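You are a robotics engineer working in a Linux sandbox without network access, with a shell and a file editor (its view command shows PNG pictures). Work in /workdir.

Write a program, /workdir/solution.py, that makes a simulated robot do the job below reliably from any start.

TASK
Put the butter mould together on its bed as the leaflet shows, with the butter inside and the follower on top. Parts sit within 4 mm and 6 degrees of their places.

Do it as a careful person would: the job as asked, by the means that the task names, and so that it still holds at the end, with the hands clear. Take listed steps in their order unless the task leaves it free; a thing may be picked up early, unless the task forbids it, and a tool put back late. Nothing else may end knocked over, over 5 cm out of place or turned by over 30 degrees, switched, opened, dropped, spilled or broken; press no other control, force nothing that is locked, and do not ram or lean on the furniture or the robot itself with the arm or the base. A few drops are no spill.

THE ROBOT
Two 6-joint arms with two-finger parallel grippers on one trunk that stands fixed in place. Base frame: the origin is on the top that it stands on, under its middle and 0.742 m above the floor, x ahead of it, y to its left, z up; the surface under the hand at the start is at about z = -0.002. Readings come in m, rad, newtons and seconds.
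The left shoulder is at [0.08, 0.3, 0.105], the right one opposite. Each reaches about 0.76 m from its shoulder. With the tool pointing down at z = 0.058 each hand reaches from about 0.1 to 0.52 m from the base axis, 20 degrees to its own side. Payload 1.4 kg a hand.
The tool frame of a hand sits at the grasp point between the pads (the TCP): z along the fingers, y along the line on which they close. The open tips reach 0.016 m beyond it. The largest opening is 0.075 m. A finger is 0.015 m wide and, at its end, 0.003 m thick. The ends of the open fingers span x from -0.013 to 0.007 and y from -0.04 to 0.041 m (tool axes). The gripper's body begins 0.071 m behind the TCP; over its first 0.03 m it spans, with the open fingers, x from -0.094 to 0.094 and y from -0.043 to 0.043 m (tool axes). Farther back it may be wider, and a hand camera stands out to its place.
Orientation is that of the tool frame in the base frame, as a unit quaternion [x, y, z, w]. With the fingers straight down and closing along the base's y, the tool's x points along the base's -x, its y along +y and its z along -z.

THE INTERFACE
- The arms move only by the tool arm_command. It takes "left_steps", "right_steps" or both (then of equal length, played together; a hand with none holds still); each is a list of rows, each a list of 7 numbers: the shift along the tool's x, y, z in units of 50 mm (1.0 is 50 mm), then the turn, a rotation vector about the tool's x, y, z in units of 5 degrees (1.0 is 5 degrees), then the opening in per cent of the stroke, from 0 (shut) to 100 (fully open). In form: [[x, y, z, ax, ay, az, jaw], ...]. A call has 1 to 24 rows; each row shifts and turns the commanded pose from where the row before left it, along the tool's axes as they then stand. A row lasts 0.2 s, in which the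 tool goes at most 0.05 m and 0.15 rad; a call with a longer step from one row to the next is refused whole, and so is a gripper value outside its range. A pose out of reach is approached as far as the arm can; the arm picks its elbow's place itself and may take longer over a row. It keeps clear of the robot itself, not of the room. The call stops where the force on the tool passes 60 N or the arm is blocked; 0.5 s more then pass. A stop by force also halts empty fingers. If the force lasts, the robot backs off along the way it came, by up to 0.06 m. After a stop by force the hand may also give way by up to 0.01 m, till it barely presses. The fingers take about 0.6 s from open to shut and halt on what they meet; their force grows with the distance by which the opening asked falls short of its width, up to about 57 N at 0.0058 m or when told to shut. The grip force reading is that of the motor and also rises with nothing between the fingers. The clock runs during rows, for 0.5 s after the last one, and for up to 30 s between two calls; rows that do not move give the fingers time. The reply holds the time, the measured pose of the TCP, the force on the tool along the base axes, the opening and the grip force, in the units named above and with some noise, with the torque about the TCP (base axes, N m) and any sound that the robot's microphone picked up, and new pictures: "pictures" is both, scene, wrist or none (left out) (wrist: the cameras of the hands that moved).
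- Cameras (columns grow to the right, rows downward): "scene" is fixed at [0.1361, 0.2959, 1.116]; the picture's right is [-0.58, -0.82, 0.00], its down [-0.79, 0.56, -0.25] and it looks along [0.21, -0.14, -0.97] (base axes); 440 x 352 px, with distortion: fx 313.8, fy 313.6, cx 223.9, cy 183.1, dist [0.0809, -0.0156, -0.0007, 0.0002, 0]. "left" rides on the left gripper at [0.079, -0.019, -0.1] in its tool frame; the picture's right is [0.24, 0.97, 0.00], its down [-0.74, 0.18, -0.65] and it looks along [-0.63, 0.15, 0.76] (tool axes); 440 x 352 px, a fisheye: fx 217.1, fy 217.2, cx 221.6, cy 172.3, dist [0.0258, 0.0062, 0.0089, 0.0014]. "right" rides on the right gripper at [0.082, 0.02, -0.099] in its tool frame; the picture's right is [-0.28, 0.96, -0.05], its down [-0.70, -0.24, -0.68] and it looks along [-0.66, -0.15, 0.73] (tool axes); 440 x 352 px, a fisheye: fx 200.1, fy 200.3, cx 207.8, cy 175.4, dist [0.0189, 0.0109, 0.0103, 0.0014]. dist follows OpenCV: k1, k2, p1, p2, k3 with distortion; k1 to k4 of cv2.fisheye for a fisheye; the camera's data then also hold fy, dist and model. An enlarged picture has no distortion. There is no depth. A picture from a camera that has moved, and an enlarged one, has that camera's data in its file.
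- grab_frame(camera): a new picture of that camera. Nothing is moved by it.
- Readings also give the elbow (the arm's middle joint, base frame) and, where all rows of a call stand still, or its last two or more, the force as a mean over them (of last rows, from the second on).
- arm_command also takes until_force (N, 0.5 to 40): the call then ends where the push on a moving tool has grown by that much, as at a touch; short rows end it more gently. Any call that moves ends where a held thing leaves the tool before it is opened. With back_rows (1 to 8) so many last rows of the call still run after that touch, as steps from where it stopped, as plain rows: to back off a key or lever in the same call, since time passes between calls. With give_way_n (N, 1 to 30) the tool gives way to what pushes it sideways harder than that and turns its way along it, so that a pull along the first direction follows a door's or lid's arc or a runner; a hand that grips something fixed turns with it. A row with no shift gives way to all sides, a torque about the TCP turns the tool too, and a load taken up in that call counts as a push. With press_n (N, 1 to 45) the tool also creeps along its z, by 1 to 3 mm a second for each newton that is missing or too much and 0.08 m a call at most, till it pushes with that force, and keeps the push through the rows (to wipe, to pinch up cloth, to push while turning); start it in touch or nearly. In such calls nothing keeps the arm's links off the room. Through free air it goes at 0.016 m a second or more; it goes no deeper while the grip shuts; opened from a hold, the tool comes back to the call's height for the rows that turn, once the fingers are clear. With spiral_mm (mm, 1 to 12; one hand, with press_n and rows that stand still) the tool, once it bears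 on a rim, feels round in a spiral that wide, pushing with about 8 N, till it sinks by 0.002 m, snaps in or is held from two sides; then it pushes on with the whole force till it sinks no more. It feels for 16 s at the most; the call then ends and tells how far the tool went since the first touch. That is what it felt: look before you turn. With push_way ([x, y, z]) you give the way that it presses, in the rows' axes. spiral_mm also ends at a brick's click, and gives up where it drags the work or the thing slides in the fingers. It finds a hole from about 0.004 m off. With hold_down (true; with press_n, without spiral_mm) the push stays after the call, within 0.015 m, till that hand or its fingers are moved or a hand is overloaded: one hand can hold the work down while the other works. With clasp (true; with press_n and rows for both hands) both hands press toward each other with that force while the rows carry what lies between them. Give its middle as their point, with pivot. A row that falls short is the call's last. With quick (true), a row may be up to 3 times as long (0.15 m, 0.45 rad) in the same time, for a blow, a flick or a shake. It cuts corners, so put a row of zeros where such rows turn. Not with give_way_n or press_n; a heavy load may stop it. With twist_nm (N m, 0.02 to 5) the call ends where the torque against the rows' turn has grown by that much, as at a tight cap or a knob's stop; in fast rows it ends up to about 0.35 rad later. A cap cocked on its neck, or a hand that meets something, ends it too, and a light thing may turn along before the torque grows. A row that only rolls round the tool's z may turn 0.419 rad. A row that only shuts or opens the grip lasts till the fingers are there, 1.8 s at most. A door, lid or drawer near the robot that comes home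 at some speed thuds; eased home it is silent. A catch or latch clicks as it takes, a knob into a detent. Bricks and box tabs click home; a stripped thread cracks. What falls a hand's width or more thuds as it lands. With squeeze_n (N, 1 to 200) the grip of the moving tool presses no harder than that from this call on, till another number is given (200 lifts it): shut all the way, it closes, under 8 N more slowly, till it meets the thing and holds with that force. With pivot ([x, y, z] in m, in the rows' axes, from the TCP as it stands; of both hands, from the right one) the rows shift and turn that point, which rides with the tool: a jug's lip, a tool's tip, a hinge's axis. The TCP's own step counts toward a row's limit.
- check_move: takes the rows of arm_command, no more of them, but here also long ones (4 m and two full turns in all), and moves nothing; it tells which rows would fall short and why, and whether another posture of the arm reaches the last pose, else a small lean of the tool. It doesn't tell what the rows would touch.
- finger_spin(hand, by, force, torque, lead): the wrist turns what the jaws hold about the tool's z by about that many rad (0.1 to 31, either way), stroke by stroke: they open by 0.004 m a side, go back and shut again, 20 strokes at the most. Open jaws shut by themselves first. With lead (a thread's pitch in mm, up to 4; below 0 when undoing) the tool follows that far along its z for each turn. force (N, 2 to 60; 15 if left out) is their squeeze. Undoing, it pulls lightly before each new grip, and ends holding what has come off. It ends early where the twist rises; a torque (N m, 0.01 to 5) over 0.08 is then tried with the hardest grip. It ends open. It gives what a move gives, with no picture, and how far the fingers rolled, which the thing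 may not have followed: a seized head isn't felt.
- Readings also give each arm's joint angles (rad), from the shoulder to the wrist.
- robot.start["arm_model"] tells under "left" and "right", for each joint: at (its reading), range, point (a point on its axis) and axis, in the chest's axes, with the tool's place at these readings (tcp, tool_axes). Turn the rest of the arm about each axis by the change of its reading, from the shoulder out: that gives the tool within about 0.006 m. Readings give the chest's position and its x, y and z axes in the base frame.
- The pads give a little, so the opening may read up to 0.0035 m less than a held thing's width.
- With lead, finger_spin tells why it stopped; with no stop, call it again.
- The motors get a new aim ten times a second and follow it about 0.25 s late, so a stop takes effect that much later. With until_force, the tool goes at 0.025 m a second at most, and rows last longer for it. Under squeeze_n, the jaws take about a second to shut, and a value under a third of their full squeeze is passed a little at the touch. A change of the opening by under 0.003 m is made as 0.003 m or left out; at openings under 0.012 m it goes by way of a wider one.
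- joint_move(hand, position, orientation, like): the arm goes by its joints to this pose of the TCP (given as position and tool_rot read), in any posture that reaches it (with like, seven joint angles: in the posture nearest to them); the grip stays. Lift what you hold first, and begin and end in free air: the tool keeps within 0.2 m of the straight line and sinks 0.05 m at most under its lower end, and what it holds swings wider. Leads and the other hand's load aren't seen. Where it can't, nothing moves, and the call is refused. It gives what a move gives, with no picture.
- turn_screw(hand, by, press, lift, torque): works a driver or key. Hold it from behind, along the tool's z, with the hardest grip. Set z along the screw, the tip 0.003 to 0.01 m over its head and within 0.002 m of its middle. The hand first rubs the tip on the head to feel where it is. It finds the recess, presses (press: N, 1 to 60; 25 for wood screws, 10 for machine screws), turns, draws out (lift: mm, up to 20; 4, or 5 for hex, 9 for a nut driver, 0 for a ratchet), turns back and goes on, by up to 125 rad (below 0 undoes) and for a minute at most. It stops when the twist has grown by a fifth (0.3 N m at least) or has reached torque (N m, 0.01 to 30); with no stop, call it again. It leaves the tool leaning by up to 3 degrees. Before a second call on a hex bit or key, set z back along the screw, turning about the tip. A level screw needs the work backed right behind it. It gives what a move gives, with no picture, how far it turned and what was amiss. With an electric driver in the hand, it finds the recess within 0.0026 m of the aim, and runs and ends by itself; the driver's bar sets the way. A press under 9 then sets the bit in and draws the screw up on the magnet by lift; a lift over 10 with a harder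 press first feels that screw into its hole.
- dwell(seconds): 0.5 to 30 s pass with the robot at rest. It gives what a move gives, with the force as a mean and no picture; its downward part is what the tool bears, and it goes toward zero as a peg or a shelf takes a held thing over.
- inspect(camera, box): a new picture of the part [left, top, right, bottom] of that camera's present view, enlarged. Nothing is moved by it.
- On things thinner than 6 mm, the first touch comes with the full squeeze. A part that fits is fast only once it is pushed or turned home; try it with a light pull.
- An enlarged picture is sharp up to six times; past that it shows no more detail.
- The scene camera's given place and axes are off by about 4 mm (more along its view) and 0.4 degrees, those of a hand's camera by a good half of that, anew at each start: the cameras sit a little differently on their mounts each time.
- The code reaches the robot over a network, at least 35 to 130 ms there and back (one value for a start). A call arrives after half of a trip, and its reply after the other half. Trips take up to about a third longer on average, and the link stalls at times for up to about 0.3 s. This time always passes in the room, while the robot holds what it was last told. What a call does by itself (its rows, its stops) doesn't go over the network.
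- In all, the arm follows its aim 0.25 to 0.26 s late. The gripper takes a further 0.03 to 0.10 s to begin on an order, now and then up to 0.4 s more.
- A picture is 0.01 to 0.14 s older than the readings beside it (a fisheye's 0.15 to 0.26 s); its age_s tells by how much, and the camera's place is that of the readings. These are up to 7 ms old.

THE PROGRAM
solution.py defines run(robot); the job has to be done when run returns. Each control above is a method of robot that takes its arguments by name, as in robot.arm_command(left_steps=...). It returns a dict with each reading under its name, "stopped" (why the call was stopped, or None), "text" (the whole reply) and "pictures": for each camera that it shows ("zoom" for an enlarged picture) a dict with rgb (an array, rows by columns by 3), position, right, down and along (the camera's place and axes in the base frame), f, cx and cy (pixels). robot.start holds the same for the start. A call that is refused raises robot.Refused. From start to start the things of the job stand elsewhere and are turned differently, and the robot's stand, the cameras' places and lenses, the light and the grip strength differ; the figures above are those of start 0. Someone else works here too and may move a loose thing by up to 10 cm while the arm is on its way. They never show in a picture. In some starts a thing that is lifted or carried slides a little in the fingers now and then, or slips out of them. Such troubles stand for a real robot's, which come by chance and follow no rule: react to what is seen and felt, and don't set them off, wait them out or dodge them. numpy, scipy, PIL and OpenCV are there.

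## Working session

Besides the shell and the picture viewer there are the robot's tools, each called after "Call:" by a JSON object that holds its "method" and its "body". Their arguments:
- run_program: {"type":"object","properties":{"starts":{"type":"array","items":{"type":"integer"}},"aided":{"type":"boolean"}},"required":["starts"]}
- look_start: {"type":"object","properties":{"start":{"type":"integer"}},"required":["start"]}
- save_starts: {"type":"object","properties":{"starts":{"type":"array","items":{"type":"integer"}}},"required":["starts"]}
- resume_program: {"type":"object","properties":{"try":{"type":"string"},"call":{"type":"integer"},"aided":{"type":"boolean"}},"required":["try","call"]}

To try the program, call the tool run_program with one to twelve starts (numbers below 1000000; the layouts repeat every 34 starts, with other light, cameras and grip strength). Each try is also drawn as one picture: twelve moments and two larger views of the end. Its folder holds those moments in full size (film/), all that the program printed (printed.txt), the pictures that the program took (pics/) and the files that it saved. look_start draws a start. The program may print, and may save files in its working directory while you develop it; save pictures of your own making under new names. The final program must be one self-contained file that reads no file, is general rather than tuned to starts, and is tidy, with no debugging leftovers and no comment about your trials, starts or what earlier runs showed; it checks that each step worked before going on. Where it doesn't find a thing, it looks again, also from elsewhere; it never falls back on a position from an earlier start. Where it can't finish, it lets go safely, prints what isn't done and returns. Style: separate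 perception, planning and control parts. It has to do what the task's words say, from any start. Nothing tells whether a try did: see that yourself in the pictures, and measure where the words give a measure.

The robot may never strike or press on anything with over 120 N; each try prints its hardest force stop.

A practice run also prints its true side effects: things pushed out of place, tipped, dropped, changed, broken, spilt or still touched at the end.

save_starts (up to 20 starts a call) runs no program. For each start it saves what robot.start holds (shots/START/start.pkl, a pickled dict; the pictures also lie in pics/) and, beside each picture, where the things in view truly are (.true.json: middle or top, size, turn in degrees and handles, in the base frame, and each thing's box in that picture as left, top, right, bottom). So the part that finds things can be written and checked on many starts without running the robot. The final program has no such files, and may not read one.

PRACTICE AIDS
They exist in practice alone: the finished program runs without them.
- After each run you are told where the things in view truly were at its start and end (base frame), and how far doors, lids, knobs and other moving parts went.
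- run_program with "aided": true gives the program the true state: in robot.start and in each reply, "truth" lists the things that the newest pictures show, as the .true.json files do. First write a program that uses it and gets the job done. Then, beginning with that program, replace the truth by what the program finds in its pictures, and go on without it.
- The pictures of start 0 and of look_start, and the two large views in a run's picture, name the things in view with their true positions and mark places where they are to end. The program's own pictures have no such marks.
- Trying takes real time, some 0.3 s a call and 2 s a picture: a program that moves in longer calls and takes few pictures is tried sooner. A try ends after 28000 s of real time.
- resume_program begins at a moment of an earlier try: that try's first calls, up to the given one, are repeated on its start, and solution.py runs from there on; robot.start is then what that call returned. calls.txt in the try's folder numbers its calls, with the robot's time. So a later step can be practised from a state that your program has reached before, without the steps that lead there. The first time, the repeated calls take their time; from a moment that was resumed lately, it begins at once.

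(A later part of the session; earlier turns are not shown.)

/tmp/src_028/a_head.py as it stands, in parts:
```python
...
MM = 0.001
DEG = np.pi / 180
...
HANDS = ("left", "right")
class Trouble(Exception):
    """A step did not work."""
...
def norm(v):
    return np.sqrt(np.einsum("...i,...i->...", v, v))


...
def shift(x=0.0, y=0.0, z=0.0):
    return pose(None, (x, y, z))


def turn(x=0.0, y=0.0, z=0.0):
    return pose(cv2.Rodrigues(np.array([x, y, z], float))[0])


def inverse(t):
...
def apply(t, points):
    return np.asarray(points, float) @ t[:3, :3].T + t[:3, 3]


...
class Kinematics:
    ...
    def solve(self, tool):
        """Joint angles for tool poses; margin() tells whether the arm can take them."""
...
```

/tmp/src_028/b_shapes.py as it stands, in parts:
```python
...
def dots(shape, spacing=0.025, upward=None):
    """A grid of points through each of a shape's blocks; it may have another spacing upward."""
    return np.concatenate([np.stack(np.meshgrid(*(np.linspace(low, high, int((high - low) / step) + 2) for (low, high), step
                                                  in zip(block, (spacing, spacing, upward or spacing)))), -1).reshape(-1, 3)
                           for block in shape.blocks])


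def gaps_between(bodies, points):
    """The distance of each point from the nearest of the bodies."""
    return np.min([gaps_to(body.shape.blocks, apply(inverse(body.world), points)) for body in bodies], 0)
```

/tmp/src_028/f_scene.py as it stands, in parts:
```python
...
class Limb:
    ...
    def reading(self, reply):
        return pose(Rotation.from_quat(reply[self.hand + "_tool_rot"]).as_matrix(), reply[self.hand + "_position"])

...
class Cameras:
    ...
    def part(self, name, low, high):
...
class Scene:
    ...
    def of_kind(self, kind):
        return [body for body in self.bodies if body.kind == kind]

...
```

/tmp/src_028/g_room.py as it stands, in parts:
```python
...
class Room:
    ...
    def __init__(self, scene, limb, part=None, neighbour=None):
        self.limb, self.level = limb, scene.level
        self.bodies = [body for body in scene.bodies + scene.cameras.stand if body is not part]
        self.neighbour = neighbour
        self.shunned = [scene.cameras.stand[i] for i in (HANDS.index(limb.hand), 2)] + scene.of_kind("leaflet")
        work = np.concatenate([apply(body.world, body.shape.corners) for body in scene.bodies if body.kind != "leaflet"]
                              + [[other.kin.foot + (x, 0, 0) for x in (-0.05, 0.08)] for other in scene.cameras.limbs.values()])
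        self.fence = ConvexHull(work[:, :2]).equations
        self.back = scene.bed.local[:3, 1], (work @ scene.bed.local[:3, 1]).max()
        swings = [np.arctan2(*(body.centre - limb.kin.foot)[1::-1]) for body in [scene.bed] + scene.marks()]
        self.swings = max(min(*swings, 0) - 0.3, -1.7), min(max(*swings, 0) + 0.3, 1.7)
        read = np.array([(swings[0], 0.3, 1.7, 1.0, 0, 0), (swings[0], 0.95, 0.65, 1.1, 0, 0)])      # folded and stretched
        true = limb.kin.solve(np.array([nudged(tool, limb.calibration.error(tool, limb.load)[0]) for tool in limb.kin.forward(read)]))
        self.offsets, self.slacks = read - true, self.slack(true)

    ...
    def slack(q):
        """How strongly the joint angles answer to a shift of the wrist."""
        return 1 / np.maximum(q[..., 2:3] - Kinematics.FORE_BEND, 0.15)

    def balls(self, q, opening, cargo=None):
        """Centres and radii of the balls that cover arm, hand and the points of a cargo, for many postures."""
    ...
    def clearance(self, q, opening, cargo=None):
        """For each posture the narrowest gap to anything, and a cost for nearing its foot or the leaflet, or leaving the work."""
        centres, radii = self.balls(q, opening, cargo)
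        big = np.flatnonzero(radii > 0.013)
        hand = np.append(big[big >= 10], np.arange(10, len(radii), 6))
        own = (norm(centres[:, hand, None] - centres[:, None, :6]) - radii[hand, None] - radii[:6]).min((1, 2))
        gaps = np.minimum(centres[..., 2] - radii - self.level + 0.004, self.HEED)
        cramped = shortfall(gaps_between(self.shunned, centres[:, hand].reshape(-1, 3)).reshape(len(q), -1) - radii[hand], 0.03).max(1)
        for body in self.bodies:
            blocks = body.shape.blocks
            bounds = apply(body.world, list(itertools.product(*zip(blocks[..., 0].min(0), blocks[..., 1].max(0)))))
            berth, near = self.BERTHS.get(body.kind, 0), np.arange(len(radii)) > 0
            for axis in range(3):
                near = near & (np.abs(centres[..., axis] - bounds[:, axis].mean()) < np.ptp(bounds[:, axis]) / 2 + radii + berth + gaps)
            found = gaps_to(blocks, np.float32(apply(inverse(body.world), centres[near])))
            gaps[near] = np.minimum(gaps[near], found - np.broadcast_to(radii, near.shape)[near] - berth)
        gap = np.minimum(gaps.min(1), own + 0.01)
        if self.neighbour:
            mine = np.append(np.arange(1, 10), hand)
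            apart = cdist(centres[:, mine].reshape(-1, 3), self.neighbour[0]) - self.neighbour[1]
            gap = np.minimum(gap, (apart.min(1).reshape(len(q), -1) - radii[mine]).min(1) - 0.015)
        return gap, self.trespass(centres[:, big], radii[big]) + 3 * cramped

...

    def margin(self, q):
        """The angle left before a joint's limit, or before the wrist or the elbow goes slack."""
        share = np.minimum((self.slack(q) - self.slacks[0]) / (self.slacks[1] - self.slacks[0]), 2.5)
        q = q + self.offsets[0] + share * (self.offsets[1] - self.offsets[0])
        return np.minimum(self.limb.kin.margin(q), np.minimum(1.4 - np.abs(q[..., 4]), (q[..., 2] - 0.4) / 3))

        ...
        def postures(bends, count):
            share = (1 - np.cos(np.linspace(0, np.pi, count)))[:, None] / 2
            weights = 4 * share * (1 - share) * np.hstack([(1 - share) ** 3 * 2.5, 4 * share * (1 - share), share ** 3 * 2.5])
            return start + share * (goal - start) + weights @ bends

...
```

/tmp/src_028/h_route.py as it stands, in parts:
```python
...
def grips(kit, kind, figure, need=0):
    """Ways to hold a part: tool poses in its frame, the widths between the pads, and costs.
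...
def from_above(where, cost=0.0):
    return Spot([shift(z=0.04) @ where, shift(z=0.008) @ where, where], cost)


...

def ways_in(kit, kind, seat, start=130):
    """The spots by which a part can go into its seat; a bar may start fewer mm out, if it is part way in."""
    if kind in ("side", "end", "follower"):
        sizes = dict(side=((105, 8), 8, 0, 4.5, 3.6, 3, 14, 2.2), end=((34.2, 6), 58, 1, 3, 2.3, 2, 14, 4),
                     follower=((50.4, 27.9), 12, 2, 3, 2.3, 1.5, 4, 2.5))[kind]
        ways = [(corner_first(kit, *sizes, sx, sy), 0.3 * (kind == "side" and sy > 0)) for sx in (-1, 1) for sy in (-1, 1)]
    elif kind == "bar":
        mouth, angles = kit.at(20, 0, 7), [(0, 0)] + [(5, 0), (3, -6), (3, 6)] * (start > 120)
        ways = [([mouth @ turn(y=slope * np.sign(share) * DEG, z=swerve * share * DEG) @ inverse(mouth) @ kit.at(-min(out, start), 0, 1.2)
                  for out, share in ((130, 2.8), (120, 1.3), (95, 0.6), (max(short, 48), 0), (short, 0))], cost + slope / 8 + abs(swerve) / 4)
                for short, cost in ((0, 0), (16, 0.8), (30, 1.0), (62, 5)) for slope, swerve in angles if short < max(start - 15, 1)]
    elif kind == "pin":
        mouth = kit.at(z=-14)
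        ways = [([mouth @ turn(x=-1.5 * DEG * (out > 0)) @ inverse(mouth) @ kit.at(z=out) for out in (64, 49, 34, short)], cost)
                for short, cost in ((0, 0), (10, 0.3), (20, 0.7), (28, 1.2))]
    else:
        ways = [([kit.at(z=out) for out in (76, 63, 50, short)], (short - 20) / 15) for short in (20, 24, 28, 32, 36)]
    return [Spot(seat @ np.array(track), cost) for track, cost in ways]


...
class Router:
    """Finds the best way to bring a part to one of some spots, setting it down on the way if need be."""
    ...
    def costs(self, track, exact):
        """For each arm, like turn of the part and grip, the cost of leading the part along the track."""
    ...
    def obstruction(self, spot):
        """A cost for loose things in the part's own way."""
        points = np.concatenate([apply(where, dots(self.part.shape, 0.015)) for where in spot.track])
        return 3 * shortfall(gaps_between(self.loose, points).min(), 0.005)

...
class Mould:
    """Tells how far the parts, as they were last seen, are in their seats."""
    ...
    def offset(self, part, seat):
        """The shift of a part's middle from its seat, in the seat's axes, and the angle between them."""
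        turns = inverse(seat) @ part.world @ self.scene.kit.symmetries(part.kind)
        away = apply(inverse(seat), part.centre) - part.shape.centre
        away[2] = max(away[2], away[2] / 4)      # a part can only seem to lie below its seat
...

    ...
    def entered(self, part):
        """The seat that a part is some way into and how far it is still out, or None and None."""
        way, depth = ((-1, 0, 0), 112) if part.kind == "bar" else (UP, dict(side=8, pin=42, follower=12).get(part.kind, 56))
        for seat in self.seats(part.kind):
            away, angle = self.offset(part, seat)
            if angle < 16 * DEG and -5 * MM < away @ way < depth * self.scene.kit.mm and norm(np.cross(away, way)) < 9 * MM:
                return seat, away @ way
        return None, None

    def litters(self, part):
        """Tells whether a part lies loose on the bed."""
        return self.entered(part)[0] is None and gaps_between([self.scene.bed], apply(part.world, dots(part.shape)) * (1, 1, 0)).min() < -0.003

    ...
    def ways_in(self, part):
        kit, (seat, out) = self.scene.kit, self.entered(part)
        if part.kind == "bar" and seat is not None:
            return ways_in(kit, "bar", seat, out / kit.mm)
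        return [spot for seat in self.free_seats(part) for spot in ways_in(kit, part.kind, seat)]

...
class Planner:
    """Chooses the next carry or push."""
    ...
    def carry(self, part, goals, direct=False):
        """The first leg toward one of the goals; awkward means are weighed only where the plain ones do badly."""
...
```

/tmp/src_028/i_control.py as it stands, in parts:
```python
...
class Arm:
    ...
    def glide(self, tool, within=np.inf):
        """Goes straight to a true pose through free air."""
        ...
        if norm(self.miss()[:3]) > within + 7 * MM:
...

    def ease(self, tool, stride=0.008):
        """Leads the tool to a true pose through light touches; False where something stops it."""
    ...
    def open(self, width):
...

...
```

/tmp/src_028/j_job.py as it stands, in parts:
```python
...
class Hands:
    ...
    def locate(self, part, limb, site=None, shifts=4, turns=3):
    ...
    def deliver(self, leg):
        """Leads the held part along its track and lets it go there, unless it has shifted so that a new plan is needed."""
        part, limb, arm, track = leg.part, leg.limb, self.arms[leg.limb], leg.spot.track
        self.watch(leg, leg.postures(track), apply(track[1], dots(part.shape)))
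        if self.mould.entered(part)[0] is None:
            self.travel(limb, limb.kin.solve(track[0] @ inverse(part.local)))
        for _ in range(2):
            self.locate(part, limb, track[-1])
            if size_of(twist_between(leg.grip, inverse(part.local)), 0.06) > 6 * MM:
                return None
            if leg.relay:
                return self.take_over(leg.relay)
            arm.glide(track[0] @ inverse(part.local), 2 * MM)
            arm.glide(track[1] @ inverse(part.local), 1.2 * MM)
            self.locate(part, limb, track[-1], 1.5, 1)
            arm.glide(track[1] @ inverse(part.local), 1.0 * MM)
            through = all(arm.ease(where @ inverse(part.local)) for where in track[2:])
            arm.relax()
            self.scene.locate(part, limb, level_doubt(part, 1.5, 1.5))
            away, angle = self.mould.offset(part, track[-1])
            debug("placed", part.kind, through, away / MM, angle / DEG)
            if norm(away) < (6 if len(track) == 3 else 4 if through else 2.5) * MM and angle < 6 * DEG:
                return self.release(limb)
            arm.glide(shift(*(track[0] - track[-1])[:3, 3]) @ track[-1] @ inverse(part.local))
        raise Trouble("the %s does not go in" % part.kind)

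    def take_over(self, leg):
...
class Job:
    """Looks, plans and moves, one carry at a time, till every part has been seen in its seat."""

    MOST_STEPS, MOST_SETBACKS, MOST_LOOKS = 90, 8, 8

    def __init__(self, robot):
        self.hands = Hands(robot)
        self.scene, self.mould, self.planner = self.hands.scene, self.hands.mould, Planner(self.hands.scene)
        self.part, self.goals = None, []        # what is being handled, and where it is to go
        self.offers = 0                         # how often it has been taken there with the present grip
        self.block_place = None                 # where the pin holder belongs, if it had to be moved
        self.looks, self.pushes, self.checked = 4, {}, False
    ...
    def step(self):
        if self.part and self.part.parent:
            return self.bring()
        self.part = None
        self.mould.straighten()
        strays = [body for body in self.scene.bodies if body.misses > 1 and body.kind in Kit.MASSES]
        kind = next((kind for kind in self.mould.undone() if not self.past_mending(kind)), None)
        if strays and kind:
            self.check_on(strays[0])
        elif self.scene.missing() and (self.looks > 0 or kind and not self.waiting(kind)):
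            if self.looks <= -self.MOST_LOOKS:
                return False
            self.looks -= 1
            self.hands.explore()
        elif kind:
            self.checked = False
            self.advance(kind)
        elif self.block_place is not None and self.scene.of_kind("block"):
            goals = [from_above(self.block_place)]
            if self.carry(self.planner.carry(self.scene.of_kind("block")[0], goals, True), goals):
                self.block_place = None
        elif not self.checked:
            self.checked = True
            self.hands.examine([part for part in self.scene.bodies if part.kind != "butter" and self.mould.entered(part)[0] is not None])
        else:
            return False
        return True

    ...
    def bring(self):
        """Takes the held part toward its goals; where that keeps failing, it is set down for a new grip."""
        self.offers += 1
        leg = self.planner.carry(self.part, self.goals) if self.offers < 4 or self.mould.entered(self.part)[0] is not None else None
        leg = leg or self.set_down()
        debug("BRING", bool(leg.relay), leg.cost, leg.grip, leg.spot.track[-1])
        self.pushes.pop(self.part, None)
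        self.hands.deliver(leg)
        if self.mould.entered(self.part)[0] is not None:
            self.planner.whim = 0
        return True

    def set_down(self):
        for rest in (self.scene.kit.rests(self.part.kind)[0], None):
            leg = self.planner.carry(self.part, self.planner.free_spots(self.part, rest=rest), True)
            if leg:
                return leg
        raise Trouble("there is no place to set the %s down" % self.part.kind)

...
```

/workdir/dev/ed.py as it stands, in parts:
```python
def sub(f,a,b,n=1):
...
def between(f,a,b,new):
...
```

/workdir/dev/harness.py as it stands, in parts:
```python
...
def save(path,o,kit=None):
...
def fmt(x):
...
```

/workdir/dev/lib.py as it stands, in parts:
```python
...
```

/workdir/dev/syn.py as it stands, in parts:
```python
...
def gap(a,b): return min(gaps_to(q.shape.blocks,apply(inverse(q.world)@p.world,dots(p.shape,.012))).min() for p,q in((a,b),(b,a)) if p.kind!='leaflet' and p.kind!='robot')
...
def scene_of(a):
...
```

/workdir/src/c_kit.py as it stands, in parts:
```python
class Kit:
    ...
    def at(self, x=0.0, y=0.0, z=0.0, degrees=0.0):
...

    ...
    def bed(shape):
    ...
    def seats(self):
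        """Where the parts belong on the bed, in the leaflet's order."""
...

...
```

```bash
cd /workdir && export OMP_NUM_THREADS=1 OPENBLAS_NUM_THREADS=1; ls sv | tr '\n' ' '; (timeout 560 python dev/syn.py r028_365 r028_367 r028_360 s207 > /tmp/a 2>&1 &  timeout 560 python dev/syn.py r028_366 r028_369 r025_343 s230 > /tmp/b 2>&1; wait); cat /tmp/a /tmp/b
```

```text
pre104.pkl pre107.pkl pre110.pkl pre112.pkl pre115.pkl pre121.pkl pre126.pkl pre129.pkl pre131.pkl pre132.pkl pre133.pkl pre134.pkl s104.pkl s107.pkl s110.pkl s112.pkl s115.pkl s121.pkl s126.pkl s129.pkl s131.pkl s132.pkl s133.pkl s134.pkl r028_365 sid 0:R2 sid 4:RL1 end 0:L0 end 0:L0 bar 2:L9 bar 3:L3 pin 2:R3 pin 4:L3 but 2:L4 fol 0:L1 5s
r028_367 sid 1:R3 sid 3:RL1 end 1:L0 end 1:L0 bar 4:L9 bar 8:LL1 pin 2:L3 pin 5:RL3 (8 shove 1) but 2:L4 fol 0:L0 14s
r028_360 sid 1:R0 sid 6:RR0 end 0:R0 end 0:R0 bar 1:R0 bar 2:R9 pin 3:L3 pin 3:R3 but 2:L4 fol 0:L0 4s
Traceback (most recent call last):
  File "/workdir/dev/syn.py", line 67, in <module>
    S=scene_of(a)
  File "/workdir/dev/syn.py", line 64, in scene_of
    S=restore(f'sv/{a}.pkl')[0];L=S.of_kind('leaflet')[0];S.bodies.remove(L);S.bodies.append(leaflet(L.shape.mm/MM,L.local));S.cameras.stand=robot_stand();return S
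      ~~~~~~~^^^^^^^^^^^^^^^
  File "/workdir/dev/harness.py", line 33, in restore
    o=_U(io.BytesIO(zlib.decompress(open(path,'rb').read()))).load();S=o[0] if isinstance(o,tuple) else getattr(o,'scene',None)
                                    ~~~~^^^^^^^^^^^
FileNotFoundError: [Errno 2] No such file or directory: 'sv/s207.pkl'
r028_366 sid 0:L0 sid 4:RL0 end 0:L0 end 0:L0 bar 0:L0 bar 20:L6 pin 5:LL3 pin 12:LL3 but 1:L3 fol 0:L3 31s
r028_369 sid 0:R2 sid 3:RR0 end 0:R0 end 1:R0 bar 1:L4 bar 4:RL4 pin 2:R0 pin 3:L3 but 2:L4 fol 0:L0 4s
r025_343 sid 0:L0 sid 2:L1 end 0:L0 end 0:L1 bar 1:R4 bar 18:RR11 pin 3:R3 pin 4:RL3 but 1:L3 fol 0:L1 9s
Traceback (most recent call last):
  File "/workdir/dev/syn.py", line 67, in <module>
    S=scene_of(a)
  File "/workdir/dev/syn.py", line 64, in scene_of
    S=restore(f'sv/{a}.pkl')[0];L=S.of_kind('leaflet')[0];S.bodies.remove(L);S.bodies.append(leaflet(L.shape.mm/MM,L.local));S.cameras.stand=robot_stand();return S
      ~~~~~~~^^^^^^^^^^^^^^^
  File "/workdir/dev/harness.py", line 33, in restore
    o=_U(io.BytesIO(zlib.decompress(open(path,'rb').read()))).load();S=o[0] if isinstance(o,tuple) else getattr(o,'scene',None)
                                    ~~~~^^^^^^^^^^^
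FileNotFoundError: [Errno 2] No such file or directory: 'sv/s230.pkl'
```

```bash
cd /workdir && export OMP_NUM_THREADS=1 OPENBLAS_NUM_THREADS=1; cat > dev/geo.py <<'E'
__name__='x'
exec(open('/workdir/dev/syn.py').read())
ims=[]
for a in sys.argv[1:]:
    S=scene_of(a);im=np.full((560,640,3),255,np.uint8);M=Mould(S)
    px=lambda p:np.int32(np.stack([(0.56-p[:,1])*1000,(0.52-p[:,0])*1000],1))
    def dr(shape,w,c):
        for b in shape.blocks:
            cv2.polylines(im,[cv2.convexHull(px(apply(w,list(itertools.product(*b)))))],True,c,1)
    for b in S.bodies+S.cameras.stand[:3]: dr(b.shape,b.world,(0,0,0))
    o=[]
    for seat in M.seats('bar'):
        dr(S.kit.shapes['bar'],seat,(0,0,255));dr(S.kit.shapes['bar'],seat@S.kit.at(-120),(255,0,0))
        o.append([round(1000*gaps_between(S.cameras.stand,np.concatenate([apply(w,dots(S.kit.shapes['bar'],.008)) for w in sp.track])).min()) for sp in ways_in(S.kit,'bar',seat)[:4]])
    print(a,'scale %.2f'%S.kit.scale,fmt(S.bed.local),'bar z %.0f'%(seat[2,3]/MM),o)
    cv2.putText(im,a,(4,16),0,0.5,(0,0,0),1);ims.append(im)
from PIL import Image
while len(ims)%2: ims.append(ims[0]*0)
Image.fromarray(np.vstack([np.hstack(ims[i:i+2]) for i in range(0,len(ims),2)])).save('/tmp/g.png')
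E
python dev/geo.py r028_365 r028_366 r028_367 r025_343
```

```text
r028_365 scale 0.96 <277.9 156.3 18.5 -0.0 -0.0 -122.8> bar z 39 [[42, 42, 60, 26], [-4, 0, -2, 18]]
r028_366 scale 1.06 <315.5 258.4 20.5 -0.0 -0.0 -127.5> bar z 43 [[106, 107, 131, 76], [-10, -13, -2, -14]]
r028_367 scale 1.08 <339.0 150.1 20.6 -0.0 -0.0 -135.9> bar z 44 [[134, 134, 159, 104], [20, 22, 42, 1]]
r025_343 scale 1.05 <279.7 136.8 17.8 -0.0 -0.0 -104.5> bar z 40 [[-1, -8, -1, -3], [55, 55, 37, 13]]
```

View /tmp/g.png

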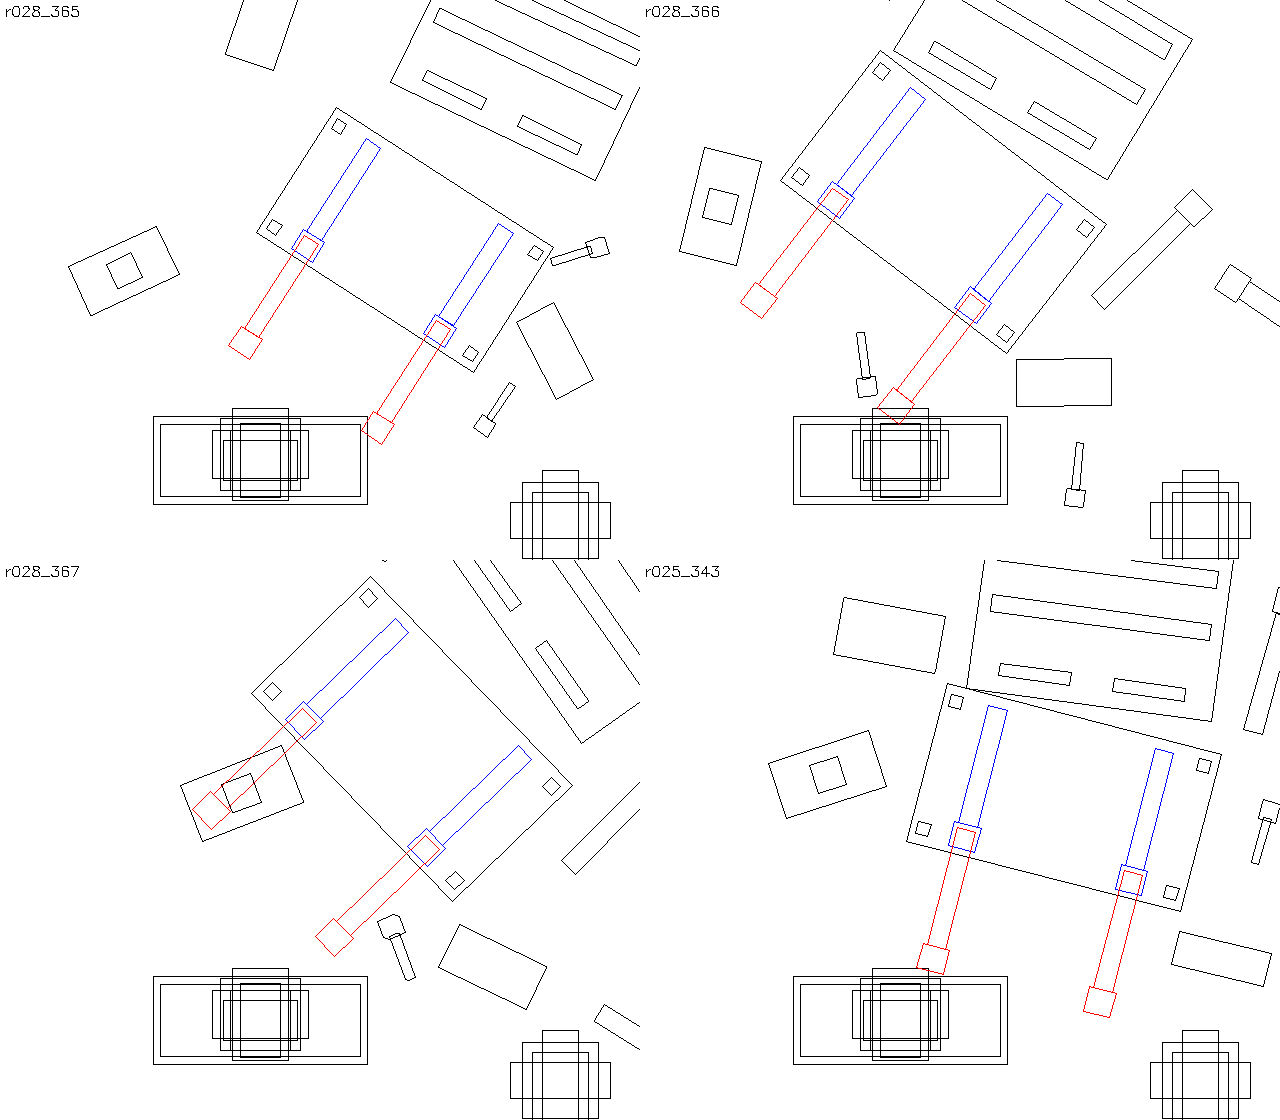

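```bash
cd /workdir && export OMP_NUM_THREADS=1 OPENBLAS_NUM_THREADS=1; python - <<'E'
exec(open('dev/ed.py').read())
between('h_route.py','''        mouth, angles = kit.at(20, 0, 7)''','''    elif kind == "pin":
        mouth''','''        mouth, slants = kit.at(17, 0, 7), [(0, 0)] + [(5, 0), (3, -9), (3, 9), (2, -25), (2, 25)] * (start > 120)
        ways = [([mouth @ turn(y=slope * np.sign(play) * DEG, z=np.clip(swerve * share, -play, play) * DEG) @ inverse(mouth)
                  @ kit.at(-min(out, start), 0, 1.2)
                  for out, share, play in ((130, 1.7, 34), (120, 1, 25), (107, 0.6, 13), (95, 0.4, 4), (max(short, 48), 0, 0), (short, 0, 0))],
                 cost + slope / 8 + np.sqrt(abs(swerve)) / 2)
                for short, cost in ((0, 0), (16, 0.8), (30, 1.0), (62, 5)) for slope, swerve in slants if short < max(start - 15, 1)]
''')
sub('h_route.py','mouth, slants =','mouth, angles =');sub('h_route.py','in slants if','in angles if')
sub('g_room.py','''        gap = np.minimum(gaps.min(1), own + 0.01)
''','''        gap, near = np.minimum(gaps.min(1), own + 0.01), cramped > 0
        if near.any():      # the robot itself refuses postures that by their readings come close to its stand
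            read, sizes = (values[..., 10:, :] if values.ndim > 1 else values[10:] for values in self.balls(self.reading(q[near]), opening))
            apart = gaps_between(self.shunned[:3], read.reshape(-1, 3)).reshape(len(read), -1) - sizes
            gap[near] = np.minimum(gap[near], apart.min(1) - 0.009)
''')
sub('g_room.py','''read, sizes = (values[..., 10:, :] if values.ndim > 1 else values[10:] for values in self.balls(self.reading(q[near]), opening))
            apart = gaps_between(self.shunned[:3], read.reshape(-1, 3)).reshape(len(read), -1) - sizes
            gap[near] = np.minimum(gap[near], apart.min(1) - 0.009)''','''read, sizes = self.balls(self.reading(q[near]), opening)
            apart = gaps_between(self.shunned[:3], read.reshape(-1, 3)).reshape(len(read), -1) - sizes
            gap[near] = np.minimum(gap[near], apart[:, 10:].min(1) - 0.009)''')
sub('g_room.py','''[scene.cameras.stand[i] for i in (HANDS.index(limb.hand), 2)] +''','''scene.cameras.stand[:3] +''')
sub('g_room.py','''    def margin(self, q):
        """The angle left before a joint's limit, or before the wrist or the elbow goes slack."""
        share = np.minimum((self.slack(q) - self.slacks[0]) / (self.slacks[1] - self.slacks[0]), 2.5)
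        q = q + self.offsets[0] + share * (self.offsets[1] - self.offsets[0])
''','''    def reading(self, q):
        """Roughly what the joints read in true postures."""
        share = np.minimum((self.slack(q) - self.slacks[0]) / (self.slacks[1] - self.slacks[0]), 2.5)
        return q + self.offsets[0] + share * (self.offsets[1] - self.offsets[0])

    def margin(self, q):
        """The angle left before a joint's limit, or before the wrist or the elbow goes slack."""
        q = self.reading(q)
''')
sub('g_room.py','nearing its foot or the leaflet','nearing the stand or the leaflet')
E
cat > dev/barp.py <<'E'
__name__='x'
exec(open('/workdir/dev/syn.py').read())
for a in sys.argv[1:]:
    S=scene_of(a);P=Planner(S);M=P.mould
    for k in ('side','end'):
        for p,s in zip(S.of_kind(k),M.seats(k)): p.local=s
    S.bodies=[b for b in S.bodies if b.kind not in('follower','butter')]
    bar=S.of_kind('bar')[0]
    seat=min(M.seats('bar'),key=lambda s:gaps_between(S.cameras.stand,apply(s,[(-.12,0,0)])).min())
    R=Router(S,bar,grips(S.kit,'bar',P.figure,1));o=[]
    for i,sp in enumerate(ways_in(S.kit,'bar',seat)):
        c=R.costs(sp.track,True)[:,0]+R.grip_costs;c0=R.costs(sp.track,False)[:,0]
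        for arm in (0,1):
            g=c[arm].argmin()
            if np.isfinite(c[arm,g]):
                room=R.rooms[arm];q=room.limb.kin.solve(sp.track@R.grips[g])
                o.append((c[arm,g]+sp.cost+R.obstruction(sp),'LR'[arm],'short',(0,16,30,62)[i//6],'way',i%6,'hand',c[arm,g],'kin',c0[arm,g],'spot',sp.cost,'obs',R.obstruction(sp),R.grips[g],room.clearance(q,R.widths[g])[0]*1000//1,room.margin(q).min()))
    print(a)
    for x in sorted(o,key=lambda x:x[0])[:5]: print(' ',*map(fmt,x))
E
python dev/barp.py r028_365 r028_366 r028_367 r025_343 | sed 's/\.00//g'
```

```text
r028_365
  2.90 L short 16 way 3 hand 0.22 kin 0.02 spot 2.67 obs 0 <-7.2 0.0 21.1 0.0 170.0 0.0> [24 13 11 16 31 8] 0.37
  2.90 L short 30 way 3 hand 0.02 kin 0.02 spot 2.88 obs 0 <-3.3 0.0 19.2 0.0 170.0 0.0> [25 14 13 18 27 14] 0.38
  3.70 L short 0 way 3 hand 1.82 kin 0.19 spot 1.88 obs 0 <-9.7 0.0 19.9 0.0 150.0 0.0> [24 5 3 6 14 4] 0.32
  3.77 L short 16 way 5 hand 0.22 kin 0.02 spot 3.55 obs 0 <-7.2 0.0 21.1 0.0 170.0 0.0> [31 40 25 16 31 8] 0.40
  3.77 L short 30 way 5 hand 0.02 kin 0.02 spot 3.75 obs 0 <-3.3 0.0 19.2 0.0 170.0 0.0> [32 40 26 18 27 14] 0.41
r028_366
  10.52 L short 16 way 4 hand 6.97 kin 0.84 spot 3.55 obs 0 <0.0 1.8 32.1 116.4 -116.4 20.5> [22 10 8 -3 28 4] 0.14
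  10.87 L short 30 way 4 hand 7.12 kin 0.99 spot 3.75 obs 0 <0.0 1.8 32.1 116.4 -116.4 20.5> [22 10 8 -3 28 13] 0.14
r028_367
  3.58 L short 16 way 2 hand 0.90 kin 0.09 spot 2.67 obs 0 <0.0 -1.0 32.7 127.3 -127.3 0.0> [21 15 29 39 40 10] 0.22
  3.64 L short 16 way 1 hand 2.22 kin 0.46 spot 1.43 obs 0 <0.0 0.4 32.8 122.0 -122.0 10.7> [4 15 32 40 36 9] 0.11
  3.80 L short 30 way 2 hand 0.93 kin 0.13 spot 2.88 obs 0 <0.0 -1.0 32.7 127.3 -127.3 0.0> [21 15 29 39 40 24] 0.22
  3.84 L short 30 way 1 hand 2.22 kin 0.46 spot 1.62 obs 0 <0.0 0.4 32.8 122.0 -122.0 10.7> [4 15 32 40 36 21] 0.11
  4.45 L short 16 way 4 hand 0.90 kin 0.09 spot 3.55 obs 0 <0.0 -1.0 32.7 127.3 -127.3 0.0> [31 39 35 37 40 10] 0.26
r025_343
  5.09 R short 30 way 5 hand 1.34 kin 0.53 spot 3.75 obs 0 <0.0 -6.8 28.5 -97.5 97.5 45.5> [14 8 15 10 29 14] 0.38
  5.72 R short 16 way 5 hand 2.17 kin 0.34 spot 3.55 obs 0 <0.0 -5.9 29.6 -104.1 104.1 37.9> [20 8 5 4 33 5] 0.28
  7.62 L short 30 way 5 hand 3.87 kin 0.28 spot 3.75 obs 0 <-0.6 0.0 20.7 -0.0 -170.0 -0.0> [6 5 11 -1 6 0] 0.26
  9.09 R short 62 way 5 hand 1.34 kin 0.53 spot 7.75 obs 0 <0.0 -6.8 28.5 -97.5 97.5 45.5> [14 8 15 10 30 30] 0.38
  11.05 L short 16 way 5 hand 7.50 kin 0.31 spot 3.55 obs 0 <-4.8 0.0 22.7 -0.0 -170.0 -0.0> [6 0 7 -1 6 -4] 0.24
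```

```bash
cd /workdir && export OMP_NUM_THREADS=1 OPENBLAS_NUM_THREADS=1; python - <<'E'
exec(open('dev/ed.py').read())
between('h_route.py','''        mouth, angles = kit.at(17, 0, 7)''','''    elif kind == "pin":
        mouth''','''        ways = [([threading(kit, min(out, start), slope, swerve) for out in (130, 120, 107, 92, max(short, 48), short)],
                 cost + slope / 8 + np.sqrt(abs(swerve)) / 2)
                for short, cost in ((0, 0), (16, 0.8), (30, 1.0), (62, 5)) if short < max(start - 23, 1)
                for slope, swerve in [(0, 0)] + [(5, 0), (3, -9), (3, 9), (2, -25), (2, 25)] * (start > 80)]
''')
sub('h_route.py','''def ways_in(kit, kind, seat, start=130):''','''def threading(kit, out, slope, swerve):
    """A bar so many mm out of its seat. To spare room behind, it comes in aslant, as far as the mortise lets it."""
    share, play = (np.interp(out, (62, 92, 107, 120, 130), row) for row in ((0, 0.4, 0.6, 1, 1.7), (0, 4.5, 13, 25, 34)))
    mouth = kit.at(17, 0, 7)
    return mouth @ turn(y=min(slope, play) * DEG, z=np.clip(swerve * share, -play, play) * DEG) @ inverse(mouth) @ kit.at(-out, 0, 1.2)


def ways_in(kit, kind, seat, start=130):''')
between('h_route.py','''        way, depth = ((-1, 0, 0), 112)''','''    def litters''','''        kit = self.scene.kit
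        for seat in self.seats(part.kind):
            (*aside, out), angle = self.offset(part, seat)
            if part.kind == "bar":
                mouth = kit.at(17, 0, 6)
                (out, *aside), angle = (inverse(part.world @ mouth) @ seat @ mouth)[:3, 3], angle / 2.5
            depth = dict(side=8, bar=123, pin=42, follower=12).get(part.kind, 56) * kit.mm
            if angle < 16 * DEG and -5 * MM < out < depth and norm(np.array(aside)) < (12 if part.parent else 9) * MM:
                return seat, out
        return None, None

''')
sub('h_route.py','seat, out / kit.mm)','seat, float(out / kit.mm) + 8)')
sub('j_job.py','''        for _ in range(2):
            self.locate(part, limb, track[-1])
''','''        for _ in range(1 if part.kind == "bar" else 2):
            self.locate(part, limb, track[-1])
''')
sub('j_job.py','''            arm.glide(shift(*(track[0] - track[-1])[:3, 3]) @ track[-1] @ inverse(part.local))
        raise Trouble("the %s does not go in" % part.kind)
''','''            if part.kind != "bar":
                arm.glide(shift(*(track[0] - track[-1])[:3, 3]) @ track[-1] @ inverse(part.local))
        raise Trouble("the %s does not go in" % part.kind)

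    def draw_out(self, part):
        """Pulls a held bar out of the mortise that it is in."""
        limb, out = next(limb for limb in self.arms if limb.held is part), self.mould.entered(part)[1]
        if part.kind == "bar" and out is not None:
            if not self.arms[limb].ease(part.world @ shift(out) @ self.scene.kit.at(-128) @ inverse(part.local)):
                raise Trouble("the bar does not come out")
''')
sub('j_job.py','''        leg = self.planner.carry(self.part, self.goals) if self.offers < 4 or self.mould.entered(self.part)[0] is not None else None
        leg = leg or self.set_down()
''','''        threaded = self.part.kind == "bar" and self.mould.entered(self.part)[0] is not None
        goals = self.mould.ways_in(self.part) if threaded else self.goals
        leg = self.offers < 4 + 2 * threaded and self.planner.carry(self.part, goals, threaded) or self.set_down()
''')
sub('j_job.py','''    def set_down(self):
''','''    def set_down(self):
        self.hands.draw_out(self.part)
''')
sub('j_job.py','MOST_STEPS, MOST_SETBACKS, MOST_LOOKS = 90, 8, 8','MOST_STEPS, MOST_SETBACKS, MOST_LOOKS = 100, 10, 8')
E
sed -i 's/\[i\/\/6\]/[i\/\/6]/' dev/barp.py; python dev/barp.py r028_366 r025_343 | sed 's/\.00//g' | cut -c1-200;  (timeout 560 python dev/syn.py r028_365 r028_367 r027_353 > /tmp/a 2>&1 &  timeout 560 python dev/syn.py r028_366 r025_343 > /tmp/b 2>&1; wait); cat /tmp/a /tmp/b
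```

```text
r028_366
  7.51 L short 16 way 4 hand 3.96 kin 0.84 spot 3.55 obs 0 <0.0 1.8 32.1 116.4 -116.4 20.5> [22 10 8 0 28 4] 0.15
  7.86 L short 30 way 4 hand 4.11 kin 0.99 spot 3.75 obs 0 <0.0 1.8 32.1 116.4 -116.4 20.5> [22 10 8 0 28 13] 0.15
r025_343
  4.98 R short 30 way 5 hand 1.23 kin 0.34 spot 3.75 obs 0 <0.0 -5.9 29.6 -104.1 104.1 37.9> [20 8 5 6 33 18] 0.28
  5.72 R short 16 way 5 hand 2.17 kin 0.34 spot 3.55 obs 0 <0.0 -5.9 29.6 -104.1 104.1 37.9> [20 8 5 6 33 5] 0.28
  7.10 L short 30 way 5 hand 3.35 kin 0.32 spot 3.75 obs 0 <-4.8 0.0 22.7 -0.0 -170.0 -0.0> [6 0 7 1 6 3] 0.24
  8.65 L short 16 way 4 hand 5.10 kin 0.35 spot 3.55 obs 0 <0.0 1.8 32.0 116.4 -116.4 20.5> [17 16 0 1 37 8] 0.16
  8.99 R short 62 way 5 hand 1.24 kin 0.34 spot 7.75 obs 0 <0.0 -5.9 29.6 -104.1 104.1 37.9> [20 8 5 6 28 28] 0.28
r028_365 sid 0:R2 sid 4:RL1 end 0:L0 end 0:L0 bar 3:L13 bar 3:L3 pin 2:R3 pin 4:L3 but 2:L4 fol 0:L1 7s
r028_367 sid 1:R3 sid 3:RL1 end 1:L0 end 1:L0 bar 5:L7 (10 clear follower 0) bar 6:LL0 pin 2:L3 pin 5:RL3 (9 shove 1) but 2:L4 fol 0:L0 30s
r027_353 sid 1:R2 sid 4:RL1 end 0:L0 end 0:L0 bar 4:R13 bar 5:L7 pin 4:R3 (inf shove 15) (10 shove 4) pin 6:LL3 but 1:L3 fol 0:L0 31s
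r028_366 sid 0:L0 sid 4:RL0 end 0:L0 end 0:L0 bar 0:L0 bar 8:L10 pin 5:LL3 pin 14:LL3 but 1:L3 fol 0:L3 40s
r025_343 sid 0:L0 sid 2:L1 end 0:L0 end 0:L1 bar 1:R6 bar 8:RR17 pin 3:R3 pin 4:RL3 but 1:L3 fol 0:L1 9s
```

```bash
cd /workdir && python - <<'E'
exec(open('dev/ed.py').read())
sub('j_job.py','''            goals = [from_above(self.block_place)]
''','''            goals = [from_above(shift(x, y) @ self.block_place, 100 * np.hypot(x, y))
                     for x, y in itertools.product((-0.015, 0, 0.015), repeat=2)]
''')
E
rm -rf runs/029*/pics; ./mk.sh '{"cap":2000}'; cat lg.sh sh.sh
```

```text
#!/bin/bash
# lg.sh run_start : key events
for r in "$@"; do echo "== $r"; grep -E "^[0-9]+ [0-9]+ (survey|explored|TROUBLE|LOST|STOPPED|SOUND|SHOVE|CLEAR|PUSH|FAIL|END|TIME${X:+|$X})" runs/${r%_*}_start${r#*_}/log.txt | cut -c1-${W:-170}; done
#!/bin/bash
H=${H:-"steer|swept|marks|travel|lookout|route|face|aim|shut"} W=${W:-150} ./sg.sh "$@" | sed -E '/(glide|ease)/ s/\] \[[^]]*\] \[/] [/; s/ hand \[.*//; s/([0-9]\.[0-9])[0-9]([] ])/\1\2/5g'
```

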